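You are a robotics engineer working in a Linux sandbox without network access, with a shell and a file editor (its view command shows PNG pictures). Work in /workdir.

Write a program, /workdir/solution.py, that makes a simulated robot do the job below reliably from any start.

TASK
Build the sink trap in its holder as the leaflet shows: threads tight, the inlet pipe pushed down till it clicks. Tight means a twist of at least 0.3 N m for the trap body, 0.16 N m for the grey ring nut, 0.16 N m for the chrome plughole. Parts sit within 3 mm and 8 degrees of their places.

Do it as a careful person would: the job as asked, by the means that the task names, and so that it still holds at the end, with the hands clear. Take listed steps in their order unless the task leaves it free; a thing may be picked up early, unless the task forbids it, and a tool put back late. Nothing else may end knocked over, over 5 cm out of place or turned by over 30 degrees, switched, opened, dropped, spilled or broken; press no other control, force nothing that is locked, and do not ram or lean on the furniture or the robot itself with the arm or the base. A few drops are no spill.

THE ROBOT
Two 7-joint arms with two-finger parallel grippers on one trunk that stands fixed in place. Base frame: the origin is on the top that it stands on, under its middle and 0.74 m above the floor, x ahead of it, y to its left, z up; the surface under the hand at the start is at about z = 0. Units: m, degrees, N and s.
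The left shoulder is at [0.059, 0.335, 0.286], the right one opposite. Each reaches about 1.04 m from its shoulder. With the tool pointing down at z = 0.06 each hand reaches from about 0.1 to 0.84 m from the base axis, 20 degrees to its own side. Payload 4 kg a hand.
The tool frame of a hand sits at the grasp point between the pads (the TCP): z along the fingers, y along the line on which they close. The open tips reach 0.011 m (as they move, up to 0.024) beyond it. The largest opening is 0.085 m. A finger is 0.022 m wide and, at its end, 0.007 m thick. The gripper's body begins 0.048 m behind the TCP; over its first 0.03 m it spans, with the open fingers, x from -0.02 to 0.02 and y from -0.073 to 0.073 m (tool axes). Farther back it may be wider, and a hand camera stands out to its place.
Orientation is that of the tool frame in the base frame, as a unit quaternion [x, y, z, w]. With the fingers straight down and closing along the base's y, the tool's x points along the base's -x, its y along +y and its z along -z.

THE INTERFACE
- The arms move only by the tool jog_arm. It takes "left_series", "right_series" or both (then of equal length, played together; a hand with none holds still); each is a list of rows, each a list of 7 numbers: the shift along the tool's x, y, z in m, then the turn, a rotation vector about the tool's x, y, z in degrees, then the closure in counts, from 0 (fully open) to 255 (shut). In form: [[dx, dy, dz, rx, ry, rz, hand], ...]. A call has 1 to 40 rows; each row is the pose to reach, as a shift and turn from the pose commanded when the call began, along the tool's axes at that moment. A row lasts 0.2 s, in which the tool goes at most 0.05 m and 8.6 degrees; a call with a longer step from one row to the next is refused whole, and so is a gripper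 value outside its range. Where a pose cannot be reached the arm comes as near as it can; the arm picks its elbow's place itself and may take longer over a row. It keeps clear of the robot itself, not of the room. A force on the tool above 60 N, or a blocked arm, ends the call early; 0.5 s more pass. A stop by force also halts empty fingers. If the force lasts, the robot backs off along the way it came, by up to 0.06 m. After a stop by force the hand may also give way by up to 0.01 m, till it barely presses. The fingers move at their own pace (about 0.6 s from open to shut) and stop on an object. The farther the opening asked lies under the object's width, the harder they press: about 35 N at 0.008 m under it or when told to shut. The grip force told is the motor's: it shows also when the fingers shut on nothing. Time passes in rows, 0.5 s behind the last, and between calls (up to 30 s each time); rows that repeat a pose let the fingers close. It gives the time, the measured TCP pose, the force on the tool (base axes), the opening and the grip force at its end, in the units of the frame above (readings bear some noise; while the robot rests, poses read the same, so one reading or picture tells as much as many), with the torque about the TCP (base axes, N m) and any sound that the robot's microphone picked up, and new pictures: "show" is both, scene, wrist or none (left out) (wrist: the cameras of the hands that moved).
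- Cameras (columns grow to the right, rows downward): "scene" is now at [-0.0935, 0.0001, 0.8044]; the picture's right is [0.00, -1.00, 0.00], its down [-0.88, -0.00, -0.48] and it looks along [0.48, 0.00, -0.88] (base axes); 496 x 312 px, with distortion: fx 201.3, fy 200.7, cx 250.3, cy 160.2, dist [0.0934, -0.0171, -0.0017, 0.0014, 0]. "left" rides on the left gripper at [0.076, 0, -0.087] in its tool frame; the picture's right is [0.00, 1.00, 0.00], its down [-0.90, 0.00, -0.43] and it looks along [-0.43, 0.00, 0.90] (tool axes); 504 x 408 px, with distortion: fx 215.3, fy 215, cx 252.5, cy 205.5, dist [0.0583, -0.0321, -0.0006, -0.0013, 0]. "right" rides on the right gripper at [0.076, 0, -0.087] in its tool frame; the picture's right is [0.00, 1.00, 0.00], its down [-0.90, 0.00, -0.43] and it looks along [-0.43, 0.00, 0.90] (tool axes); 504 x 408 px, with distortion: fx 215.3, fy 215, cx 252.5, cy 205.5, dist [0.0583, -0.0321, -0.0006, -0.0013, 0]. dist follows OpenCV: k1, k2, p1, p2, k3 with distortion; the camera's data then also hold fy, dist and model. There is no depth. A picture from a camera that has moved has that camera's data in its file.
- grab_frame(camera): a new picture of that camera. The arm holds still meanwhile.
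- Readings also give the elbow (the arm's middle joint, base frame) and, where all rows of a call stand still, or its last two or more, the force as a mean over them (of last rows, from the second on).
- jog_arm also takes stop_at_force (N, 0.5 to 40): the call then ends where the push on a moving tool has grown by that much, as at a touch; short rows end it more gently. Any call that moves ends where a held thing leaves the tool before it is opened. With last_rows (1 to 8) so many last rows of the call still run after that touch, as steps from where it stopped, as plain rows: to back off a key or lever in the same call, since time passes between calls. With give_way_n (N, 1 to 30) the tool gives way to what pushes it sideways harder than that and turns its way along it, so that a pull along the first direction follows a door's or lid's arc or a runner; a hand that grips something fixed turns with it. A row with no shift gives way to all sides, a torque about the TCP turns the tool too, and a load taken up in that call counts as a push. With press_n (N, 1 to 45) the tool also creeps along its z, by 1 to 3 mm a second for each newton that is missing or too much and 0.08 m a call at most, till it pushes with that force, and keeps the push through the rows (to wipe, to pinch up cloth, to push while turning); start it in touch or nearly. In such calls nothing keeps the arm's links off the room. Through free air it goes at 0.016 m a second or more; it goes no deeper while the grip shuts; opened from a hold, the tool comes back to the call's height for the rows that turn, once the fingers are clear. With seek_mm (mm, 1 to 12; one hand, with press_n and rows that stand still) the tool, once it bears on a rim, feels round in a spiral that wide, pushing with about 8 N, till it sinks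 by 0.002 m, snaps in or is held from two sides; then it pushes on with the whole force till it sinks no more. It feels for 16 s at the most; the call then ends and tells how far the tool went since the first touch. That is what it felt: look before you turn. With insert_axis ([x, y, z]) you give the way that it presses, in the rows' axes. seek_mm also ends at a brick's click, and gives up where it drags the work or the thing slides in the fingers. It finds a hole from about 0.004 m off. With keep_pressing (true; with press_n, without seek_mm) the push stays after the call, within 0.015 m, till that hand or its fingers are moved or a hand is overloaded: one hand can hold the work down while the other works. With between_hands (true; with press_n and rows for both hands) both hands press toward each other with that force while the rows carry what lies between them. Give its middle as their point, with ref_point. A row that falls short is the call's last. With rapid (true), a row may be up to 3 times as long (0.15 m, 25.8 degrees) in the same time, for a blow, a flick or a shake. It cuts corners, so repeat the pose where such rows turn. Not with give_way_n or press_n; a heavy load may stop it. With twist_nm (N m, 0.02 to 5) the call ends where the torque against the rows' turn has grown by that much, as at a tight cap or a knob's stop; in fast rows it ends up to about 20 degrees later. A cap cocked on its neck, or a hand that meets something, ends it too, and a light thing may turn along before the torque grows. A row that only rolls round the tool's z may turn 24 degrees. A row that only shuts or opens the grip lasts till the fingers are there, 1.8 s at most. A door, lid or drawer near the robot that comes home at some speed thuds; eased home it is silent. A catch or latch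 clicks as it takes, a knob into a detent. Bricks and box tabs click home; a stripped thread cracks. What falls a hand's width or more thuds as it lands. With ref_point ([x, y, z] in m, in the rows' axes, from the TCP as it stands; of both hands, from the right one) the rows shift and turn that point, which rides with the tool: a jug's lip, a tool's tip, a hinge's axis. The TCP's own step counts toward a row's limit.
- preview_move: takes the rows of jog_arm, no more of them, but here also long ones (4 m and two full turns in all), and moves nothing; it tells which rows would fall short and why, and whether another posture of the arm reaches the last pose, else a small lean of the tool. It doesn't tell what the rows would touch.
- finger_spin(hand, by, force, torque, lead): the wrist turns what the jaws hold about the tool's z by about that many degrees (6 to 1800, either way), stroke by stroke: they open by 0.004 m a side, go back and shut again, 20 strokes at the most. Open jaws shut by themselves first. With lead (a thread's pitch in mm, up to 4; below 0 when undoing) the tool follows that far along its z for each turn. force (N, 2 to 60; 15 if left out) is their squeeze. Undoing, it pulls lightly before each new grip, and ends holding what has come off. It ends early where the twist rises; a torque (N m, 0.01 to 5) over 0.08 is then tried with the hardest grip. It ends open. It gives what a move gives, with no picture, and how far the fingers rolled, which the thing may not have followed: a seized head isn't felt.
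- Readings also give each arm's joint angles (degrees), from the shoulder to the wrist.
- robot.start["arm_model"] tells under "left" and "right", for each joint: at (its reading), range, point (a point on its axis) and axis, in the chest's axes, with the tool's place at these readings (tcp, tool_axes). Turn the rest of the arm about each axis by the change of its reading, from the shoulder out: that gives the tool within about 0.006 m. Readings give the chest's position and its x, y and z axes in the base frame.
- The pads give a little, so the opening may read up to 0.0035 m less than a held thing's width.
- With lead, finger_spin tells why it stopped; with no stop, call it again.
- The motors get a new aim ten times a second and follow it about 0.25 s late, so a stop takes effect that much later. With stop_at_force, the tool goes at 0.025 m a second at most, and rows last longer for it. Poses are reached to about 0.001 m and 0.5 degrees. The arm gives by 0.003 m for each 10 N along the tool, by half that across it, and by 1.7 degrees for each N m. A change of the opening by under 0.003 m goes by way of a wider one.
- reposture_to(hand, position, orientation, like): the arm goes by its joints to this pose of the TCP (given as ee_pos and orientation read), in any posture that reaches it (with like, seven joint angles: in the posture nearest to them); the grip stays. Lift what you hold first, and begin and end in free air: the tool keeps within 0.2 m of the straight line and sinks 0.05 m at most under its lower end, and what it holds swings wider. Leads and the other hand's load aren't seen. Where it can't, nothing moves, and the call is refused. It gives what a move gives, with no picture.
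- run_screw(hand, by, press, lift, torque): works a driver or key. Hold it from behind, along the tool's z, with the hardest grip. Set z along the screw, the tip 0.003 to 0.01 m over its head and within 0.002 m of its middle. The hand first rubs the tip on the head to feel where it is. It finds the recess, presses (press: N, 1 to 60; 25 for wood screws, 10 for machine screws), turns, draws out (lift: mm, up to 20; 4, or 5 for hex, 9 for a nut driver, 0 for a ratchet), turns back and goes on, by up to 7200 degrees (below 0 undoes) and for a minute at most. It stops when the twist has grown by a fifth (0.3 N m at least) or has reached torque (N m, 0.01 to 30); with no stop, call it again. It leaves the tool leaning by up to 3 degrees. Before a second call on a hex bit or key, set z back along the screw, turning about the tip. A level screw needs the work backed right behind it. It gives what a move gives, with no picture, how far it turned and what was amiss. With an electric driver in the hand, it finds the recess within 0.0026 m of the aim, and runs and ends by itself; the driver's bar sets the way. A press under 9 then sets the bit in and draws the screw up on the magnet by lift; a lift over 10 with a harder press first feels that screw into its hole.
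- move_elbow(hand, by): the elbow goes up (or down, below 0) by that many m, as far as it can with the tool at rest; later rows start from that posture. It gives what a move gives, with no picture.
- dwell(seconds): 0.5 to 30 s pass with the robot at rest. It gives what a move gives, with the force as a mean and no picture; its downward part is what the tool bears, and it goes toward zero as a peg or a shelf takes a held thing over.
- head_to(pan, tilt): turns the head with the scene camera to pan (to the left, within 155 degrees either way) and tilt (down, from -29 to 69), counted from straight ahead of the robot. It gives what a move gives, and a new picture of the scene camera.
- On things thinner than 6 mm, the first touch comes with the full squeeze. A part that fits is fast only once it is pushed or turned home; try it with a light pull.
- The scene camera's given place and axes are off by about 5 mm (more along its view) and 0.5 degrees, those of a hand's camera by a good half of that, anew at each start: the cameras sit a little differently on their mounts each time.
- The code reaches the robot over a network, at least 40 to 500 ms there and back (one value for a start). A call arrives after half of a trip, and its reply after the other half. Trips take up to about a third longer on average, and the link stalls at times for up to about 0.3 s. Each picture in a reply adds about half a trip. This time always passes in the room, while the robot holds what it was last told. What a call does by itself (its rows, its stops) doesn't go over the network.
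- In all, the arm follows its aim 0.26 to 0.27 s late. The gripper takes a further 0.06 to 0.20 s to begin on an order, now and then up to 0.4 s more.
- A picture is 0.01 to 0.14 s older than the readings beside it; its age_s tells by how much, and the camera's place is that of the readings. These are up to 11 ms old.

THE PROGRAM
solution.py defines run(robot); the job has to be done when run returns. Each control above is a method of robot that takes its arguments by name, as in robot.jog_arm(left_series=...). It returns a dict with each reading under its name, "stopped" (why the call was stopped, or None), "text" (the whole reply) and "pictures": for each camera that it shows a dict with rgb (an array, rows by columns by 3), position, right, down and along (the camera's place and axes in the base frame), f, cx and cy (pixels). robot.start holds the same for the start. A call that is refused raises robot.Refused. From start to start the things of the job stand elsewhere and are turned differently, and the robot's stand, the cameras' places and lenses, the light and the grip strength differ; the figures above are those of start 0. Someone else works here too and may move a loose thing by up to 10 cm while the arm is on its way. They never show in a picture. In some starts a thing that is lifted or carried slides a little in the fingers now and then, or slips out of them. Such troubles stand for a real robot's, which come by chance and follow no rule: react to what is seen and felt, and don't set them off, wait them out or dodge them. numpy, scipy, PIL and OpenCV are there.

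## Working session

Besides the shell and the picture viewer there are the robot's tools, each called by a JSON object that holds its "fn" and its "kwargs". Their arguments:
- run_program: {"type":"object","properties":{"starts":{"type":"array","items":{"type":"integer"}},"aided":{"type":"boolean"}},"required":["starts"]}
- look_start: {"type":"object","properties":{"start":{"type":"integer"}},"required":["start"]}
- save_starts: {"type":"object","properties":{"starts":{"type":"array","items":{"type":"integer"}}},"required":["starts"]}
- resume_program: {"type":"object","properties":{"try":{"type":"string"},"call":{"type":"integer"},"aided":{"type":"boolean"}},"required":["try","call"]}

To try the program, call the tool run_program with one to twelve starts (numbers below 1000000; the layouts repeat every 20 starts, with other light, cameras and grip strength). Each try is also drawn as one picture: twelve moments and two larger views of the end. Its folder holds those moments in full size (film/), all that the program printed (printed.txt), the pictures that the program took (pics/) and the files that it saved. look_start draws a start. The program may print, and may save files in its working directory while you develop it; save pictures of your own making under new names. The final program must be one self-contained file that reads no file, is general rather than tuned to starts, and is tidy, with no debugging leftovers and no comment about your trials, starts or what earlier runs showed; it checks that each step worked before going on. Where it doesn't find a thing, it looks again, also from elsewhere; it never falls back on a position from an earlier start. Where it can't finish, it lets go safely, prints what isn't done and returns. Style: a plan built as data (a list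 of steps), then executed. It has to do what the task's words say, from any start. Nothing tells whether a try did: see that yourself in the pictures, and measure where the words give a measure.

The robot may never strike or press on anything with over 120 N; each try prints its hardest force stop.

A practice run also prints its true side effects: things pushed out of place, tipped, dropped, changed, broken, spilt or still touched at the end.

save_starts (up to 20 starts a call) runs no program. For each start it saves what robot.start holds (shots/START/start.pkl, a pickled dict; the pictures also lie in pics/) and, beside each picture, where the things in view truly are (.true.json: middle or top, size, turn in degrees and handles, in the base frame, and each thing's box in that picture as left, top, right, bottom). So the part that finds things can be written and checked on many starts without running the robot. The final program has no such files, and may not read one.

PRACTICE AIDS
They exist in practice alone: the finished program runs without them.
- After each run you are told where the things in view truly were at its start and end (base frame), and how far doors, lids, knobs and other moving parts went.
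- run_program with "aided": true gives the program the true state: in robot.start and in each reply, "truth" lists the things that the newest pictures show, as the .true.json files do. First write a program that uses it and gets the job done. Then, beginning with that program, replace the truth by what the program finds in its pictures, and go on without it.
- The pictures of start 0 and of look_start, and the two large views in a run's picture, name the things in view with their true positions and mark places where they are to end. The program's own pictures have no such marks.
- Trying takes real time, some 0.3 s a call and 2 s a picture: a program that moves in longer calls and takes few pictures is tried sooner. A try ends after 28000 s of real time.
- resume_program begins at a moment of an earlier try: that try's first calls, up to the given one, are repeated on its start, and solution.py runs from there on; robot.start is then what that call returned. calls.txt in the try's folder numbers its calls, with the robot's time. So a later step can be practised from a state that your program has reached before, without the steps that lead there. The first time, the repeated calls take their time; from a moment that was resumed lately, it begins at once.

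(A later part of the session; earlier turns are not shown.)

```bash
cd /workdir && sed -n 860,1240p solution.py
```

```text
    profile = [(0.011, half, tip), (0.011, half + 0.008, tip), (0.011, half + 0.012, tip - 0.02),
               (0.014, half + 0.024, tip - 0.038), (0.02, half + 0.03, -0.048), (0.02, 0.02, -0.048),
               (0.04, 0.03, -0.08)]
    points = [(x * across, y * side, z) for x, y, z in profile for across in (-1, 0, 1) for side in (-1, 1)]
    points += [(x, y, z) for x, z in ((0.055, -0.075), (0.1, -0.07)) for y in (-0.025, 0, 0.025)]
    return np.array(points + [(x, y, z) for x, y in ((-0.035, -0.035), (-0.05, 0), (-0.035, 0.035))
                              for z in np.linspace(-0.13, -0.34, 7)])


# ---------------------------------------------------------------- the job


@dataclass(frozen=True, eq=False)
class Fitting:
    """How a part is held and where it goes; heights are those of its foot."""
    shape: Shape
    width: float  # between the pads
    tips: float  # height of the finger tips above its foot
    entry: float  # where it first can touch what is already built
    seat: float  # where it comes to rest
    home: float = 0.0  # where it is when screwed tight
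    twist: float = 0.0  # N m to tighten it with
    yaw: float = 0.0  # its turn when it is set in, if it is not round
    bite: float = 0.0  # how far the tips go on past their place

    @property
    def name(self):
        return self.shape.name

    @property
    def opening(self):
        return self.width + 0.02

    @property
    def sweep(self):
        """Points on the hand before and after it closes on the part."""
        return np.vstack([hand_points(self.opening), hand_points(self.width)])


TRAP_BOTTOM = Fitting(BOTTOM, 0.058, 0.028, 0.020, 0.006)
BLACK_RING = Fitting(RING, 0.0597, -0.001, 0.058, 0.044)
# The body is tight a little short of three turns, which brings its outlet round to the right.
TRAP_BODY = Fitting(BODY, 0.054, 0.056, 0.058, 0.055, home=0.049, twist=0.48, yaw=-96.5)
RED_SEAL = Fitting(SEAL, 0.0404, 0.006, 0.121, 0.117)
RING_NUT = Fitting(NUT, 0.0568, 0.003, 0.128, 0.1193, home=0.114, twist=0.3)
INLET_PIPE = Fitting(PIPE, 0.0487, 0.058, 0.132, 0.0865)
CHROME_PLUGHOLE = Fitting(PLUGHOLE, 0.058, 0.018, 0.159, 0.150, home=0.1435, twist=0.28)
BLUE_STOPPER = Fitting(STOPPER, 0.014, 0.019, 0.171, 0.162)

# Where a toppled part is held, as height along its axis and width: on its side, and upside down.
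WAISTS = {BOTTOM: ((0.03, 0.058), (0.02, 0.058)), RING: ((0.002, 0.0597),) * 2, BODY: ((0.068, 0.054), (0.003, 0.06)),
          SEAL: ((0.0055, 0.0404),) * 2, NUT: ((0.009, 0.0568),) * 2, PIPE: ((0.062, 0.0487), (0.012, 0.032)),
          PLUGHOLE: ((0.0235, 0.058), (0.006, 0.037)), STOPPER: ((0.0105, 0.042),) * 2}

PITCH_RANGES = ((-75, -57), (-12, 30))  # beyond them the hand meets the table; between them the elbow sinks
EASY_ROLL = 130.0  # beyond it the elbow swings out
THREAD_TURN = 1080.0
STROKE = 206.0
CUP_HEIGHT = 0.1465
CUP_AHEAD = 0.007  # how far beyond the TCP the pipe's axis lies when its cup is held from the side
SQUEEZE = 0.01
IN_HAND = np.array([0.002, 0.0003, 0.002, 0.003, 0.04, 0.05])
IN_HOLDER = np.array([0.002, 0.002, 0.002, 0.04, 0.04, 0.1])


def righting_pitch(up):
    """The hand's pitch that sets a held part upright, given the part's axis in the tool frame."""
    return wrap(math.degrees(math.atan2(-up[0], -up[2])) + 50) - 50


def workable(pitch):
    """The nearest pitch that a hand can have on the table."""
    return min((float(np.clip(pitch, *span)) for span in PITCH_RANGES), key=lambda near: abs(near - pitch))


def setting_pitch(shape, up):
    """The hand's pitch for setting a held part down: upright if need be by a fall, or else first on its side."""
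    pitch = righting_pitch(up)
    if workable(pitch) - pitch > 45:
        pitch += min((tilt for tilt, _ in TOPPLED[shape]), default=90)
    return workable(pitch)


def hidden_from(stance, point, obstacles):
    return clearance(np.linspace(point, stance.apply(CAMERA), 20)[2:], obstacles) < 0.015


def cheapest_first(options):
    return [option for cost, option in sorted(options, key=lambda entry: entry[0]) if cost < math.inf]


class Job:
    def __init__(self, robot):
        self.link = Link(robot)
        self.left, self.right = self.arms = Arm(self.link, "left"), Arm(self.link, "right")
        self.worker = self.left
        self.holder = {}  # its pose as each arm sees it
        self.loose = {}  # poses of the parts on the table
        self.built = {}  # poses in the holder's frame
        self.fixed = np.zeros((0, 4))  # posts for everything else
        self.missed = []  # stances in which a part could not be taken
        self.held = None
        self.grip = None  # the held part's pose in the tool frame

    def use(self, arm):
        for other in self.arms:
            if other is not arm:
                other.park()
        self.worker = arm
        return arm

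    def axis(self, arm):
        return self.holder[arm].foot

    def parts(self):
        return {**self.loose, **{shape: self.holder[self.left].carrying(pose) for shape, pose in self.built.items()}}

    def obstacles(self, without=None):
        return np.vstack([self.fixed] + [posts(shape, pose) for shape, pose in self.parts().items() if shape is not without])

    def discomfort(self, arm, stance, points, obstacles, roll_limit=EASY_ROLL):
        """A cost for a stance; infinite if it is out of reach or the hand has no room."""
        other = self.left if arm is self.right else self.right
        roll = abs(arm.roll(stance))
        if (roll > roll_limit or arm.stretch(stance) < 0.255
                or arm.stretch(stance.at(TRAVEL_HEIGHT)) > (0.5 if stance.bent_back else 0.72)
                or np.linalg.norm((stance.wrist - other.shoulder)[:2]) < 0.18
                or np.any(stance.wrist[:2] < WORK_AREA[0]) or np.any(stance.wrist[:2] > WORK_AREA[1])):
            return math.inf
        room = clearance(stance.apply(points), obstacles)
        if room < 0.0005:
            return math.inf
        return (3 * max(0.0, 1 - room / 0.02) ** 2 + (roll / 110) ** 4 + 8 * (roll > EASY_ROLL)
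                + 2 * abs(arm.stretch(stance) - 0.42))

    def glide(self, arm, stance, points):
        """Goes to a stance as low as the things on the way allow these points of the tool's frame to pass."""
        start = arm.stance.shifted(UP * 0.02)
        floor = min(start.position[2], stance.position[2])
        marks = [start] + arm.way(start.at(floor), stance.at(floor), 0.015)
        obstacles = self.obstacles()
        heights = np.array([mark.position[2] + lift_needed(mark.apply(points), obstacles, 0.015) for mark in marks])
        heights[-1] = max(heights[-1], stance.position[2])
        steps = np.abs(np.arange(len(marks))[:, None] - np.arange(len(marks)))
        heights = np.max(heights - 0.02 * np.maximum(steps - 1, 0), axis=1)
        route = arm.way(arm.stance, start.at(heights[0]), 0.015)
        route += [mark.at(height) for mark, height in zip(marks[1:], heights[1:])]
        if arm.follow(route + arm.way(route[-1], stance, 0.015) + [stance]):
            raise Trouble(f"the {arm.name} arm was stopped on its way")

    # ------------------------------------------------------------ looking

    def overview(self, places=((0.32, 0.33), (0.40, 0.12), (0.20, 0.10))):
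        views = []
        for arm in self.arms:
            self.use(arm).opening = FULL_GAP
            for x, y in places:
                arm.travel(Stance(np.array([x, y * arm.side, 0.32]), 90 * arm.side))
                views.append(arm.look())
        return views

    def second_overview(self):
        return self.overview(((0.45, 0.3), (0.3, 0.2), (0.32, 0.0)))

    def measure_holder(self, arm, rough):
        """Looks at the holder from all round, which also tells how the hand's camera sits."""
        self.use(arm)
        views = []
        for roll, height, back in ((-100, 0.2, 0.05), (-100, 0.12, 0.02), (0, 0.12, 0.02),
                                   (0, 0.2, 0.0), (100, 0.2, 0.05), (100, 0.12, 0.02)):
            stance = arm.upright_at(at_height(rough.foot, height), roll * arm.side)
            stance = stance.shifted(back * heading(stance.yaw))
            if not views:
                arm.travel(stance)
            arm.move(stance)
            views.append(arm.look())
        start = likeliest(refine(HOLDER, upright(rough.foot, rough.yaw + turn), views, ON_TABLE, (8, 5, 3, 3, 2, 2))
                          for turn in (0, 90))
        pose = refine(HOLDER, start, views, ON_TABLE, (8, 5, 3, 2, 1.5, 1, 1), arm.mount)
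        if pose.score < 0.6:
            raise Trouble("the holder is not seen clearly")
        self.holder[arm] = upright(pose.foot, wrap(pose.yaw, 180))
        return views

    def survey(self):
        for arm in self.arms:
            arm.park()
        views = self.overview()
        rough = find_things([HOLDER], views, count=3) or find_things([HOLDER], self.second_overview(), count=3)
        if not rough:
            raise Trouble("the holder is not found")
        close = [view for arm in reversed(self.arms) for view in self.measure_holder(arm, rough[HOLDER])]
        self.loose = find_things(PARTS, views, taken=[self.axis(self.left)])
        missing = [shape for shape in PARTS if shape not in self.loose]
        if missing:
            taken = [self.axis(self.left)] + [pose.foot for pose in self.loose.values()]
            self.loose.update(find_things(missing, self.second_overview(), taken=taken))
        self.fixed = posts(HOLDER, self.holder[self.left])
        if RING in self.loose and self.loose[RING].foot[2] > 0.005:
            rest = fit_resting(REST, upright(at_height(self.loose[RING].foot, 0)), views + close, 0.002, 90)
            self.fixed = np.vstack([self.fixed, posts(REST, rest)])
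        self.fixed = np.vstack([self.fixed, map_clutter(views + close, self.obstacles())])

    def look_round(self, place):
        """Views of a place from two sides."""
        spans = {arm: np.linalg.norm((place - arm.shoulder)[:2]) for arm in self.arms}
        arm = self.use(min(self.arms, key=lambda each: abs(spans[each] - 0.42) - 0.1 * (each is self.worker)))
        above = arm.shoulder + np.clip(spans[arm], 0.28, 0.6) * heading(bearing(place - arm.shoulder))
        arm.rise(TRAVEL_HEIGHT)
        arm.opening = FULL_GAP
        views = []
        for roll in (-70, 70):
            arm.travel(arm.upright_at(at_height(above, TRAVEL_HEIGHT), roll))
            views.append(arm.look())
        return views

    def viewpoints(self, arm, place):
        """Up to three stances for seeing a place closely from different sides."""
        obstacles, points = self.obstacles(), hand_points(FULL_GAP)
        options, chosen = [], []
        for yaw, back in itertools.product(range(0, 360, 20), (0.01, 0.06)):
            stance = Stance(at_height(place - back * heading(yaw), 0.105), yaw)
            stance = stance.shifted(UP * lift_needed(stance.apply(points), obstacles, 0.02))
            hidden = hidden_from(stance, place + UP * 0.04, obstacles)
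            effort = self.discomfort(arm, stance, points, obstacles)
            options.append((stance.position[2] + 0.5 * back + 0.2 * hidden + 0.01 * effort, stance))
        for stance in cheapest_first(options):
            if all(abs(wrap(stance.yaw - other.yaw)) > 70 for other in chosen):
                chosen.append(stance)
        return sorted(chosen[:3], key=lambda stance: -arm.roll(stance) * arm.roll(arm.stance))

    def look_closely(self, place):
        arm = max(self.arms, key=lambda each: (len(self.viewpoints(each, place)), each is self.worker))
        views = []
        for stance in self.viewpoints(arm, place):
            if not views:
                self.use(arm).opening = FULL_GAP
                arm.travel(stance)
            self.glide(arm, stance, hand_points(FULL_GAP))
            views.append(arm.look())
        return views

    def without_parts(self, views):
        """The views with the parts left out whose places are known."""
        for view, (shape, pose) in itertools.product(views, self.parts().items()):
            view.hide(map(pose.apply, shape.pieces))
        return views

    def candidates(self, shape, last):
        """Poses that a part may have, however it lies: first round where it was, then on the whole table."""
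        looks = [(lambda: self.look_round(last.foot), last.foot[:2] + [[-0.17], [0.17]])] if last else []
        visited = []
        for look, area in looks + [(self.overview, WORK_AREA), (self.second_overview, WORK_AREA)]:
            places = find_fallen(shape, self.without_parts(look()), area, self.obstacles())
            for place in [place for place in places if all(np.linalg.norm(place - other) > 0.02 for other in visited)][:2]:
                visited.append(place)
                yield fit_anyhow(shape, place, self.without_parts(self.look_closely(place)))

    def search(self, shape):
        """Finds a part anew."""
        best = upright(np.zeros(3))
        for pose in self.candidates(shape, self.loose.pop(shape, None)):
            best = likeliest([best, pose])
            if best.score > (0.45 if shape is PLUGHOLE else 0.55):  # chrome shows fainter edges
                break
        if best.score < 0.35:
            raise Trouble(f"the {shape.name} is not found")
        self.loose[shape] = best

    def in_plain_view(self, shape, view):
        pose = self.loose[shape]
        top = pose.apply(UP * shape.pivot)
        taller = self.obstacles(shape)
        taller = taller[taller[:, 3] > top[2] + 0.005]
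        return (np.linalg.norm((view.origin - top)[:2]) < view.origin[2] - top[2]
                and sample(view.clear, view.project(pose.apply(shape.points))).min() > 0.99
                and clearance(np.linspace(top, view.origin, 40), taller) > shape.radius)

    def watch(self, view, shapes):
        """Checks that those of these loose parts that should show in a view are still there."""
        for shape in shapes:
            if self.in_plain_view(shape, view) and fit_resting(shape, self.loose[shape], [view], 0.008, 0).score < 0.22:
                raise Astray(shape)

    def sight(self, arm, shape, least):
        """Notes exactly where the loose part under a hand is, and gives the view."""
        view, known = arm.look(), self.loose[shape]
        pose = likeliest([rated(shape, refine(shape, known, [view], ON_TABLE, (2, 1.5, 1, 1)), [view]),
                          fit_resting(shape, known, [view], 0.007, min(shape.period / 2, 30))])
        if pose.score < least:
            raise Astray(shape)
        self.loose[shape] = pose
        return view

    def inspect(self, arm, fitting, height):
        """The pose, in the holder's frame, of a part that should be on top at this height; None if it is not seen."""
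        holder, shape = self.holder[arm], fitting.shape
        above = at_height(holder.foot, max(height + shape.height + 0.045, 0.11))
        sense = math.copysign(1, arm.roll(arm.stance))
        arm.rise(above[2])
        arm.opening = FULL_GAP
        for rolls in ((50, -50), (-100, 0)):
            arm.move(arm.upright_at(above, rolls[0] * sense))
            views = [arm.look()]
            arm.swing(arm.upright_at(above, rolls[1] * sense))
            views.append(arm.look())
            pose = fit_freely(shape, holder.carrying(upright(UP * height, fitting.yaw)), views, IN_HOLDER)
            if pose.score > 0.58 and paint_match(shape, pose, views, alone=False)[0] > 0.3:
                return holder.inverse().carrying(pose)
        return None

    @staticmethod
    def in_place(shape, pose, height):
        return np.linalg.norm(pose.apply(UP * shape.pivot) - UP * (height + shape.pivot)) < 0.003 and pose.tilt < 6

    # ------------------------------------------------------------ picking up

    def as_it_lies(self, fitting):
        """How a loose part must be held, which is otherwise if it has toppled."""
        tilt = self.loose[fitting.shape].tilt
        if tilt < 25:
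            return fitting
        waist, width = WAISTS[fitting.shape][tilt > 120]
        return replace(fitting, tips=waist, width=width, bite=0.008)

    def grasp(self, fitting, yaw, pitch):
        """The stance for taking a loose part, with the finger tips clear of the table and the holder's plate."""
        stance = Stance(self.loose[fitting.shape].apply(UP * fitting.tips), yaw, pitch)
        stance = stance.shifted((fitting.bite - tip_length(fitting.width)) * stance.axes[:, 2])
        plate = self.fixed[(self.fixed[:, 3] < 0.007) & (self.fixed[:, 2] > MAP_CELL)]
        return stance.shifted(UP * lift_needed(stance.apply(fitting.sweep), plate, 0.0008))

    def grasps(self, fitting):
        """The ways to take a loose part, as arm and stance, the best first."""
        pose = self.loose[fitting.shape]
        obstacles = beside(self.obstacles(fitting.shape), pose.foot)
        ways = []
        for pitch, yaw in itertools.product((-10, 0, 15, 30), np.arange(0, 360, 10) + bearing(pose.axes[:, 2])):
            stance = self.grasp(fitting, yaw, pitch)
            up = stance.axes.T @ pose.axes[:, 2]
            if abs(up[1]) > 0.25:
                continue
            righting = righting_pitch(up)
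            awkward = (100 * up[1] ** 2 + 400 * stance.apply(UP * tip_length(fitting.width))[2] + 2 * (abs(righting) > 8)
                       + abs(righting) / 30 + abs(righting - workable(righting)) / 4)
            awkward += 3 * hidden_from(stance, pose.apply(UP * fitting.shape.pivot) + UP * 0.02, obstacles)
            awkward += 2 * sum(np.linalg.norm((stance.position - other.position)[:2]) < 0.03 and abs(wrap(yaw - other.yaw)) < 40
                               for other in self.missed)
            for arm in self.arms:
                cost = awkward + self.discomfort(arm, stance, fitting.sweep, obstacles, 160) + 0.15 * (arm is not self.worker)
                if fitting is TRAP_BODY:
                    placed = Stance(self.axis(arm), yaw - pose.yaw + self.holder[arm].yaw + fitting.yaw)
                    cost += (arm.roll(placed) / 100) ** 6 + 2 * math.sin(math.radians(yaw - pose.yaw)) ** 2
                ways.append((cost, (arm, stance)))
        return cheapest_first(ways)

    def hover(self, fitting, stance):
        """The stance with the open fingers just above a part and its neighbours."""
        points = stance.apply(hand_points(fitting.opening))
        top = self.loose[fitting.shape].apply(fitting.shape.points)[:, 2].max()
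        lift = max(top + 0.025 - points[:, 2].min(), lift_needed(points, self.obstacles(), 0.015))
        return stance.shifted(UP * lift)

    def approach(self, fitting):
        """Brings a hand high above a loose part; gives the arm and the stance it will grasp in."""
        for arm, stance in self.grasps(fitting)[:12]:
            self.use(arm).travel(stance)
            if arm.can_reach(stance):
                return arm, stance
        raise Trouble(f"no hand can get at the {fitting.name}")

    def take(self, fitting, neighbours):
        shape = fitting.shape
        arm, stance = self.approach(fitting)
        self.watch(arm.look(), neighbours)
        arm.opening = fitting.opening
        arm.move(self.hover(fitting, stance))
        self.watch(self.sight(arm, shape, 0.3), neighbours)
        stance = self.grasp(fitting, stance.yaw, stance.pitch)
        arm.settle(stance.at(arm.aim[2]))
        if arm.move(stance, 0.005, stop_at_force=3):
```

```bash
cd /workdir && sed -n 1240,1600p solution.py; grep -n -B3 -A2 'print("   ' src/*.py
```

```text
        if arm.move(stance, 0.005, stop_at_force=3):
            raise Astray(shape)
        self.watch(self.sight(arm, shape, 0.22), neighbours)
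        arm.settle(self.grasp(fitting, stance.yaw, stance.pitch))
        arm.set_fingers(fitting.width - SQUEEZE, 3)
        if not self.holds(arm, fitting):
            arm.set_fingers(fitting.opening)
            raise Astray(shape)
        pose = refine(shape, self.loose.pop(shape), [arm.look()], np.array([0.001, 0.001, 0, 0, 0, 0.05]), (2, 1.5, 1, 1))
        grip = arm.tool.inverse().carrying(pose)
        squaring = np.cross(grip.axes[:, 2], grip.axes[:, 2] * [1, 0, 1])  # the pads set its axis parallel to them
        self.held, self.grip = fitting, grip.nudged(np.r_[np.zeros(3), squaring], fitting.tips)
        return arm

    def pick(self, fitting):
        """Takes hold of a loose part, looking for whatever has been moved, and gives the arm that has it."""
        found = {fitting.shape}
        for _ in range(8):
            if fitting.shape not in self.loose or not self.loose[fitting.shape].score:
                self.search(fitting.shape)
            try:
                return self.take(self.as_it_lies(fitting), [shape for shape in self.loose if shape not in found])
            except Astray as astray:
                if astray.shape is fitting.shape:
                    self.missed.append(self.worker.stance)
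                self.search(astray.shape)
                found.add(astray.shape)
        raise Trouble(f"the {fitting.name} could not be picked up")

    @staticmethod
    def holds(arm, fitting):
        return abs(arm.gap - fitting.width) < 0.004 and arm.read("finger_force") > 10

    def check_hold(self, arm):
        if arm.read("finger_force") < 3:
            raise Dropped(f"the {self.held.name} has left the fingers")

    def check_grip(self, arm):
        """Looks whether the held part has slid in the fingers, and notes how it sits; tells whether it is seen."""
        shape, view = self.held.shape, arm.look_at_fingers()
        seen = fit_freely(shape, self.grip, [view], IN_HAND)
        tops = np.array([pose.apply(UP * shape.pivot) for pose in (self.grip, seen)])
        turn = Rotation.from_matrix(self.grip.axes.T @ seen.axes).as_rotvec(degrees=True)
        across = np.linalg.norm(np.diff(view.project(tops), axis=0)) * view.pixel_size(tops[0])
        slid = across > 0.0011 or np.linalg.norm(tops[1] - tops[0]) > 0.0026 or np.linalg.norm(turn[:2]) > 2.5
        if seen.score > 0.5:
            self.grip = seen if slid else self.grip.carrying(upright(np.zeros(3), turn[2]))
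        return seen.score > 0.5

    # ------------------------------------------------------------ carrying and setting down

    def bulk(self):
        """Points on the hand and on what it holds, in the tool frame."""
        return np.vstack([hand_points(self.held.width), self.grip.apply(self.held.shape.points[::3])])

    def placings(self, arm, foot, turn=None):
        """Costs and stances for setting the held part down here, as nearly upright as the hand can tilt it,
        and turned as asked if it is not round."""
        pitch = setting_pitch(self.held.shape, self.grip.axes[:, 2])
        axes = Stance(foot, 0, pitch).axes
        offset = -axes @ self.grip.foot
        offset[2] = max(offset[2], -foot[2] - (self.bulk() @ axes[2]).min())
        period = self.held.shape.period if turn is not None else 0
        yaws = np.arange(0, 360, period or 10) + (turn - bearing(axes @ self.grip.axes[:, 0]) if period else 0)
        obstacles, points = beside(self.obstacles(), foot), hand_points(self.held.width + 0.014)
        stances = [Stance(foot + yaw_matrix(yaw) @ offset, yaw, pitch) for yaw in yaws]
        return [(self.discomfort(arm, stance, points, obstacles), stance) for stance in stances]

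    def carry(self, arm, stance):
        self.glide(arm, stance, self.bulk())
        self.check_hold(arm)

    def held_height(self, arm):
        return arm.tool.apply(self.grip.foot)[2]

    def lower(self, arm, height, force=3.0):
        """Lets the held part down till it bears on something, or till its foot is at this height."""
        arm.move(arm.stance.shifted(UP * (height - self.held_height(arm))), 0.0012, stop_at_force=force)
        self.check_hold(arm)

    def release(self, arm):
        """Opens the fingers, and notes the part as lying somewhere under them."""
        pose = arm.tool.carrying(self.grip)
        self.loose[self.held.shape] = upright(at_height(pose.foot, 0), pose.yaw)
        arm.set_fingers(self.held.width + 0.014)
        self.held = self.grip = None

    def free_spot(self, arm):
        """A stance for putting the held part down where there is room and an upright hand reaches."""
        spots = floor_grid(np.array([[0.18, -0.4], [0.49, 0.33]]), 0.025).reshape(-1, 3)
        room = gaps(spots, self.obstacles(), 0.12)[0].min(axis=1)
        spans = np.array([np.linalg.norm((spots - each.shoulder)[:, :2], axis=1) for each in self.arms])
        handy = (spans.min(axis=0) > 0.29) & (np.linalg.norm(spots - self.axis(arm), axis=1) > 0.12) & (room > 0.045)
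        wanted = 0.07 if abs(righting_pitch(self.grip.axes[:, 2])) < 15 else 0.12  # a part that is turned over may roll
        costs = 3 * np.linalg.norm((spots - arm.position)[:, :2], axis=1) + 60 * np.maximum(wanted - room, 0)
        stances = cheapest_first([(cost + effort, stance) for cost, spot in zip(costs[handy], spots[handy])
                                  for effort, stance in self.placings(arm, spot)])
        if not stances:
            raise Trouble(f"there is no room to put the {self.held.name} down")
        return stances[0]

    def put_aside(self, arm):
        stance = self.free_spot(arm)
        with contextlib.suppress(Dropped):
            if stance.bent_back:
                arm.travel(stance)
            self.carry(arm, stance.shifted(UP * 0.015))
            arm.move(stance.shifted(UP * -0.003), 0.0012, stop_at_force=3)
        self.release(arm)

    def seat(self, arm):
        """Lets the held part down into its seat, pushing it past a chamfer or feeling for the way in if need be."""
        seat = self.held.seat
        wiggle = [[0, 0, 0, 0, 0, angle] for angle in (0, 2, 4, 6, 8, 6, 4, 2, 0, -2, -4, -6, -8, -4, 0)]
        ways = [lambda: self.lower(arm, seat - 0.004, 3),
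                lambda: self.lower(arm, seat - 0.004, 8),
                lambda: arm.jog(wiggle, press_n=6, twist_nm=0.2),
                lambda: arm.jog(np.zeros((3, 6)), press_n=8, seek_mm=3)]
        for way in ways:
            way()
            self.check_hold(arm)
            if self.held_height(arm) < seat + 0.002:
                return True
        return False

    def stance_over_seat(self, arm, gap):
        """The stance with the held part this far above where it goes in; None if it needs another grip."""
        ways = cheapest_first(self.placings(arm, at_height(self.axis(arm), self.held.seat), self.holder[arm].yaw + self.held.yaw))
        if not ways or abs(ways[0].pitch) > 8:
            return None
        return ways[0].shifted(UP * (self.held.entry + gap - self.held.seat))

    def offer(self, arm):
        """Takes the held part to its seat; tells whether it went in."""
        for _ in range(2):
            stance = self.stance_over_seat(arm, 0.014)
            if stance is None:
                break
            self.carry(arm, stance)
            stance = self.check_grip(arm) and self.stance_over_seat(arm, 0.004)
            if not stance:
                break
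            arm.settle(stance)
            if self.seat(arm):
                return True
        return False

    def set_in(self, fitting):
        """Gets a part to rest in its seat and lets go of it; gives the arm that did it."""
        shape = fitting.shape
        for _ in range(8):
            arm = self.pick(fitting)
            try:
                felt = self.held is fitting and self.offer(arm)
                if not felt:
                    self.put_aside(arm)
                    continue
            except Dropped:
                felt = False
            self.release(arm)
            by_holder = np.linalg.norm((arm.position - self.axis(arm))[:2]) < 0.06
            pose = self.inspect(arm, fitting, fitting.seat) if by_holder else None
            if felt if pose is None else (self.in_place(shape, pose, fitting.seat)
                                          and (shape is not BODY or abs(wrap(pose.yaw - fitting.yaw)) < 4)):
                del self.loose[shape]
                self.built[shape] = upright(UP * fitting.seat, fitting.yaw)
                return arm
            if pose:
                self.loose[shape] = self.holder[arm].carrying(pose)
        raise Trouble(f"the {fitting.name} could not be set in")

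    # ------------------------------------------------------------ threads and the catch

    def regrip(self, arm, fitting, height, roll):
        """Opens, turns back and takes hold again of a part whose foot is at this height."""
        stance = arm.upright_at(at_height(self.axis(arm), height + fitting.tips + tip_length(fitting.width)), roll)
        arm.opening = fitting.width + 0.014
        arm.swing(stance, 0.008)
        if np.linalg.norm(arm.position - stance.position) > 0.001:
            arm.settle(stance)
        arm.set_fingers(fitting.width - SQUEEZE)
        if not self.holds(arm, fitting):
            raise Trouble(f"the {fitting.name} is not where it was set in")

    @staticmethod
    def turn(arm, angle, pace, **options):
        """Turns clockwise; gives the angle done and whether the twist stopped it."""
        before = bearing(arm.axes[:, 1])
        rows = [[0, 0, 0, 0, 0, part] for part in np.linspace(0, angle, math.ceil(angle / pace) + 1)[1:]]
        stopped = arm.jog(rows, **options)
        return wrap(before - bearing(arm.axes[:, 1]) - angle / 2) + angle / 2, stopped

    def tighten(self, arm, fitting):
        """Turns slowly till the twist rises, then in small steps; tells whether the full twist was reached."""
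        room = arm.roll(arm.stance) + 60
        if room > 0:
            self.turn(arm, min(room, 100), 2.5, twist_nm=0.12)
        while arm.roll(arm.stance) > -STROKE / 2:
            twist = arm.read("torque")[2]
            if twist > fitting.twist:
                return True
            step = np.interp(fitting.twist - twist, (0.06, 0.2), (1.0, 4.0))
            arm.jog([[0, 0, 0, 0, 0, step / 2]] + [[0, 0, 0, 0, 0, step]] * 2)
        return False

    def drive(self, fitting, height):
        """Screws a part on from this height, stroke by stroke, till it is tight."""
        arm = self.worker
        turned = np.interp(height, (fitting.home, fitting.seat), (THREAD_TURN, 0))
        for _ in range(12):
            self.regrip(arm, fitting, np.interp(turned, (0, THREAD_TURN), (fitting.seat, fitting.home)), STROKE / 2)
            free, stopped = min(STROKE, THREAD_TURN - 50 - turned), True
            if free > 10:
                angle, stopped = self.turn(arm, free, ROLL_STEP, press_n=5, twist_nm=0.2)
                turned += angle
            if stopped and self.tighten(arm, fitting):
                arm.set_fingers(fitting.width + 0.014)
                return
        raise Trouble(f"the {fitting.name} does not get tight")

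    def latch(self, arm):
        """Unless its catch holds already, pushes the gripped pipe down, ever harder, until it clicks."""
        for force in (5, 8, 12, 16):
            if not self.link.latched:
                arm.move(arm.stance.shifted(UP * -0.008), 0.001, stop_at_force=force)
        if not self.link.latched:
            raise Trouble("the inlet pipe does not click")

    @staticmethod
    def slacken(arm):
        """Turns the held pipe into the middle of the holder's play, where its catch bears none of the twist."""
        for _ in range(3):
            arm.jog([[0, 0, 0, -1, 0, 0]], ref_point=[0, 0, CUP_AHEAD])
            if arm.read("torque")[2] < -0.12:
                arm.jog([[0, 0, 0, angle, 0, 0] for angle in (1, 2, 2.5)], ref_point=[0, 0, CUP_AHEAD])
                return

    def hold_pipe(self):
        """The left hand takes the pipe's cup from the side; gives the stance it came from."""
        arm = self.use(self.left)
        cup = at_height(self.axis(arm), CUP_HEIGHT)
        for yaw in range(-90, -140, -5):
            stance, waiting = (Stance(cup - short * heading(yaw), yaw, 89) for short in (CUP_AHEAD, 0.085))
            if min(np.linalg.norm((each.wrist - arm.shoulder)[:2]) for each in (stance, waiting)) > 0.265:
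                break
        arm.park()
        arm.opening = 0.07
        arm.travel(Stance(waiting.position, yaw, 65))
        arm.settle(waiting)
        stopped = arm.move(stance, 0.01, stop_at_force=6)
        if not stopped:
            arm.settle(stance)
            arm.set_fingers(INLET_PIPE.width - SQUEEZE, 3)
        if stopped or not self.holds(arm, INLET_PIPE):
            raise Trouble("the left hand cannot take hold of the pipe")
        self.latch(arm)
        self.slacken(arm)
        return waiting

    def let_pipe_go(self, waiting):
        """The left hand sees to it that the pipe's catch holds, backs away and comes upright over the holder."""
        arm = self.left
        self.latch(arm)
        arm.set_fingers(0.07)
        arm.move(waiting)
        self.use(arm).move(Stance(at_height(waiting.position, TRAVEL_HEIGHT), waiting.yaw, 65))
        arm.travel(arm.upright_at(self.axis(arm), 50))

    def drive_into_pipe(self, fitting, height):
        """One hand holds the pipe, to spare its catch, while the other screws."""
        waiting = self.hold_pipe()
        self.worker = self.right
        self.right.travel(self.right.upright_at(self.axis(self.right), STROKE / 2))
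        self.drive(fitting, height)
        self.let_pipe_go(waiting)

    def height_left(self, fitting, height):
        """How far a part that has been made fast is seen to stand above the height where it belongs."""
        pose = self.inspect(self.worker, fitting, height) or upright(UP * height)
        excess = pose.apply(UP * fitting.shape.pivot)[2] - fitting.shape.pivot - height
        if not self.in_place(fitting.shape, pose, height + max(excess, 0.0)):
            raise Trouble(f"the {fitting.name} is fast but not in its place")
        self.built[fitting.shape] = upright(UP * height, fitting.yaw)
        return excess

    # ------------------------------------------------------------ steps

    def clear_sweep(self, fitting):
        """Moves a tall part out of the circle that the outlet sweeps."""
        pose = self.loose.get(fitting.shape)
        if pose and np.linalg.norm(pose.foot - self.axis(self.left)) < 0.1:
            self.put_aside(self.pick(fitting))

    def screw(self, fitting, drive):
        self.set_in(fitting)
        height = fitting.seat
        for _ in range(3):
            drive(self, fitting, height)
            excess = self.height_left(fitting, fitting.home)
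            if excess < 0.0015:
                return
            height = fitting.home + excess - 0.001
        raise Trouble(f"the {fitting.name} is tight but not fully on")

    def click(self, fitting):
        self.link.latched = False
        arm = self.set_in(fitting)
        if not self.link.latched:
            self.regrip(arm, fitting, fitting.seat, arm.roll(arm.stance))
            self.latch(arm)
            arm.set_fingers(fitting.width + 0.014)
        if self.height_left(fitting, fitting.seat) > 0.003:
            raise Trouble(f"the {fitting.name} has clicked but stands too high")

    def secure(self):
        """Clicks the pipe in again if its catch was heard to let go."""
        if not self.link.latched:
            self.let_pipe_go(self.hold_pipe())

    def withdraw(self):
        """Puts down what is held and takes both hands away."""
        if self.held:
            self.put_aside(self.worker)
        for arm in sorted(self.arms, key=lambda each: abs(each.stance.pitch)):
            if arm.read("finger_force") > 5:
                arm.set_fingers(arm.gap + 0.02)
            arm.park()


PLAN = [
    ("find the holder and the parts", Job.survey),
    ("set the trap bottom into the holder", Job.set_in, TRAP_BOTTOM),
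    ("lay the black ring over its thread", Job.set_in, BLACK_RING),
    ("make room for the outlet", Job.clear_sweep, INLET_PIPE),
    ("screw on the trap body", Job.screw, TRAP_BODY, Job.drive),
    ("lay in the red seal", Job.set_in, RED_SEAL),
    ("screw on the grey ring nut", Job.screw, RING_NUT, Job.drive),
    ("push in the inlet pipe till it clicks", Job.click, INLET_PIPE),
    ("screw in the chrome plughole", Job.screw, CHROME_PLUGHOLE, Job.drive_into_pipe),
    ("put in the blue stopper", Job.set_in, BLUE_STOPPER),
    ("see that the pipe's catch still holds", Job.secure),
]


def run(robot):
    job = Job(robot)
    for index, (task, action, *arguments) in enumerate(PLAN):
        try:
            action(job, *arguments)
        except (Trouble, robot.Refused) as trouble:
            print(f"stopped because {trouble}; not done: " + "; ".join(step[0] for step in PLAN[index:]))
            break
        print(f"done: {task}")
    try:
        job.withdraw()
    except (Trouble, robot.Refused) as trouble:
        print(f"the hands are not parked because {trouble}")
src/10_vision.py-316-    places = [place for place in likely_places(shape, views, area, 0.0, 20)
src/10_vision.py-317-              if clearance(place[None] + UP * 0.03, obstacles) > 0]
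src/10_vision.py-318-    poses = [likeliest(fit_fallen(shape, place, views, [(0, 0), (15, 0)] + TOPPLED[shape])) for place in places[:6]]
src/10_vision.py:319:    print("   fallen", shape.name, [(pose.foot.round(2), round(pose.tilt), round(pose.score, 2)) for pose in poses])
src/10_vision.py-320-    poses.sort(key=lambda pose: -pose.score)
src/10_vision.py-321-    return [at_height(pose.apply(UP * shape.pivot), 0) for pose in poses if pose.score > 0.15]
--
src/10_vision.py-342-                pose = rated(shape, fit_freely(shape, pose, views, LEANING), views)
src/10_vision.py-343-                if pose.apply(shape.points)[:, 2].min() > -0.003:
src/10_vision.py-344-                    leaning.append(replace(pose, score=pose.score - 0.05))
src/10_vision.py:345:    print("   anyhow", shape.name, *([(round(pose.tilt), round(pose.score, 2)) for pose in poses] for poses in (resting, leaning)))
src/10_vision.py-346-    best = likeliest(resting + leaning)
src/10_vision.py-347-    if shape is SEAL and best.score and best.tilt < 25 and np.mean([far_wall_excess(best, view) for view in views]) < -0.0005:
--
src/30_job.py-170-        start = likeliest(refine(HOLDER, upright(rough.foot, rough.yaw + turn), views, ON_TABLE, (8, 5, 3, 3, 2, 2))
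src/30_job.py-171-                          for turn in (0, 90))
src/30_job.py-172-        pose = refine(HOLDER, start, views, ON_TABLE, (8, 5, 3, 2, 1.5, 1, 1), arm.mount)
src/30_job.py:173:        print("   holder", arm.name, pose.foot.round(4), round(pose.yaw, 1), round(pose.score, 2))
src/30_job.py-174-        if pose.score < 0.6:
src/30_job.py-175-            raise Trouble("the holder is not seen clearly")
--
src/30_job.py-189-        if missing:
src/30_job.py-190-            taken = [self.axis(self.left)] + [pose.foot for pose in self.loose.values()]
src/30_job.py-191-            self.loose.update(find_things(missing, self.second_overview(), taken=taken))
src/30_job.py:192:        print("   loose", [(shape.name[-6:], round(pose.score, 2)) for shape, pose in self.loose.items()])
src/30_job.py-193-        self.fixed = posts(HOLDER, self.holder[self.left])
src/30_job.py-194-        if RING in self.loose and self.loose[RING].foot[2] > 0.005:
--
src/30_job.py-255-        """Finds a part anew."""
src/30_job.py-256-        best = upright(np.zeros(3))
src/30_job.py-257-        for pose in self.candidates(shape, self.loose.pop(shape, None)):
src/30_job.py:258:            print("   search", shape.name, pose.apply(UP * shape.height / 2).round(3), round(pose.tilt), round(bearing(pose.axes[:, 2])), round(pose.score, 2))
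src/30_job.py-259-            best = likeliest([best, pose])
src/30_job.py-260-            if best.score > (0.45 if shape is PLUGHOLE else 0.55):  # chrome shows fainter edges
--
src/30_job.py-283-        view, known = arm.look(), self.loose[shape]
src/30_job.py-284-        pose = likeliest([rated(shape, refine(shape, known, [view], ON_TABLE, (2, 1.5, 1, 1)), [view]),
src/30_job.py-285-                          fit_resting(shape, known, [view], 0.007, min(shape.period / 2, 30))])
src/30_job.py:286:        print("   sight", shape.name, round(pose.score, 2))
src/30_job.py-287-        if pose.score < least:
src/30_job.py-288-            raise Astray(shape)
--
src/30_job.py-302-            arm.swing(arm.upright_at(above, rolls[1] * sense))
src/30_job.py-303-            views.append(arm.look())
src/30_job.py-304-            pose = fit_freely(shape, holder.carrying(upright(UP * height, fitting.yaw)), views, IN_HOLDER)
src/30_job.py:305:            print("   seen", fitting.name, ((pose.foot - holder.foot - UP * height) * 1000).round(1), round(pose.tilt, 1), round(pose.yaw, 1), round(pose.score, 2))
src/30_job.py-306-            if pose.score > 0.58 and paint_match(shape, pose, views, alone=False)[0] > 0.3:
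src/30_job.py-307-                return holder.inverse().carrying(pose)
--
src/30_job.py-421-        turn = Rotation.from_matrix(self.grip.axes.T @ seen.axes).as_rotvec(degrees=True)
src/30_job.py-422-        across = np.linalg.norm(np.diff(view.project(tops), axis=0)) * view.pixel_size(tops[0])
src/30_job.py-423-        slid = across > 0.0011 or np.linalg.norm(tops[1] - tops[0]) > 0.0026 or np.linalg.norm(turn[:2]) > 2.5
src/30_job.py:424:        print("   inhand", shape.name, ((tops[1] - tops[0]) * 1000).round(1), turn.round(1), round(seen.score, 2), "SLID" * int(slid))
src/30_job.py-425-        if seen.score > 0.5:
src/30_job.py-426-            self.grip = seen if slid else self.grip.carrying(upright(np.zeros(3), turn[2]))
--
src/30_job.py-480-
src/30_job.py-481-    def put_aside(self, arm):
src/30_job.py-482-        stance = self.free_spot(arm)
src/30_job.py:483:        print("   aside", self.held.name, stance.position.round(3), round(stance.yaw), round(stance.pitch), round(arm.roll(stance)))
src/30_job.py-484-        with contextlib.suppress(Dropped):
src/30_job.py-485-            if stance.bent_back:
--
src/30_job.py-499-        for way in ways:
src/30_job.py-500-            way()
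src/30_job.py-501-            self.check_hold(arm)
src/30_job.py:502:            print("   seat", self.held.name, ways.index(way), round(1000 * (self.held_height(arm) - seat), 1))
src/30_job.py-503-            if self.held_height(arm) < seat + 0.002:
src/30_job.py-504-                return True
--
src/30_job.py-537-                    self.put_aside(arm)
src/30_job.py-538-                    continue
src/30_job.py-539-            except Dropped:
src/30_job.py:540:                print("   dropped", fitting.name)
src/30_job.py-541-                felt = False
src/30_job.py-542-            self.release(arm)
--
src/30_job.py-579-            self.turn(arm, min(room, 100), 2.5, twist_nm=0.12)
src/30_job.py-580-        while arm.roll(arm.stance) > -STROKE / 2:
src/30_job.py-581-            twist = arm.read("torque")[2]
src/30_job.py:582:            print("   twist", round(arm.roll(arm.stance), 1), twist)
src/30_job.py-583-            if twist > fitting.twist:
src/30_job.py-584-                return True
--
src/30_job.py-596-            if free > 10:
src/30_job.py-597-                angle, stopped = self.turn(arm, free, ROLL_STEP, press_n=5, twist_nm=0.2)
src/30_job.py-598-                turned += angle
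src/30_job.py:599:                print("   stroke", round(turned), arm.position, arm.read("contact_force"), arm.read("torque"), stopped)
src/30_job.py-600-            if stopped and self.tighten(arm, fitting):
src/30_job.py-601-                arm.set_fingers(fitting.width + 0.014)
```

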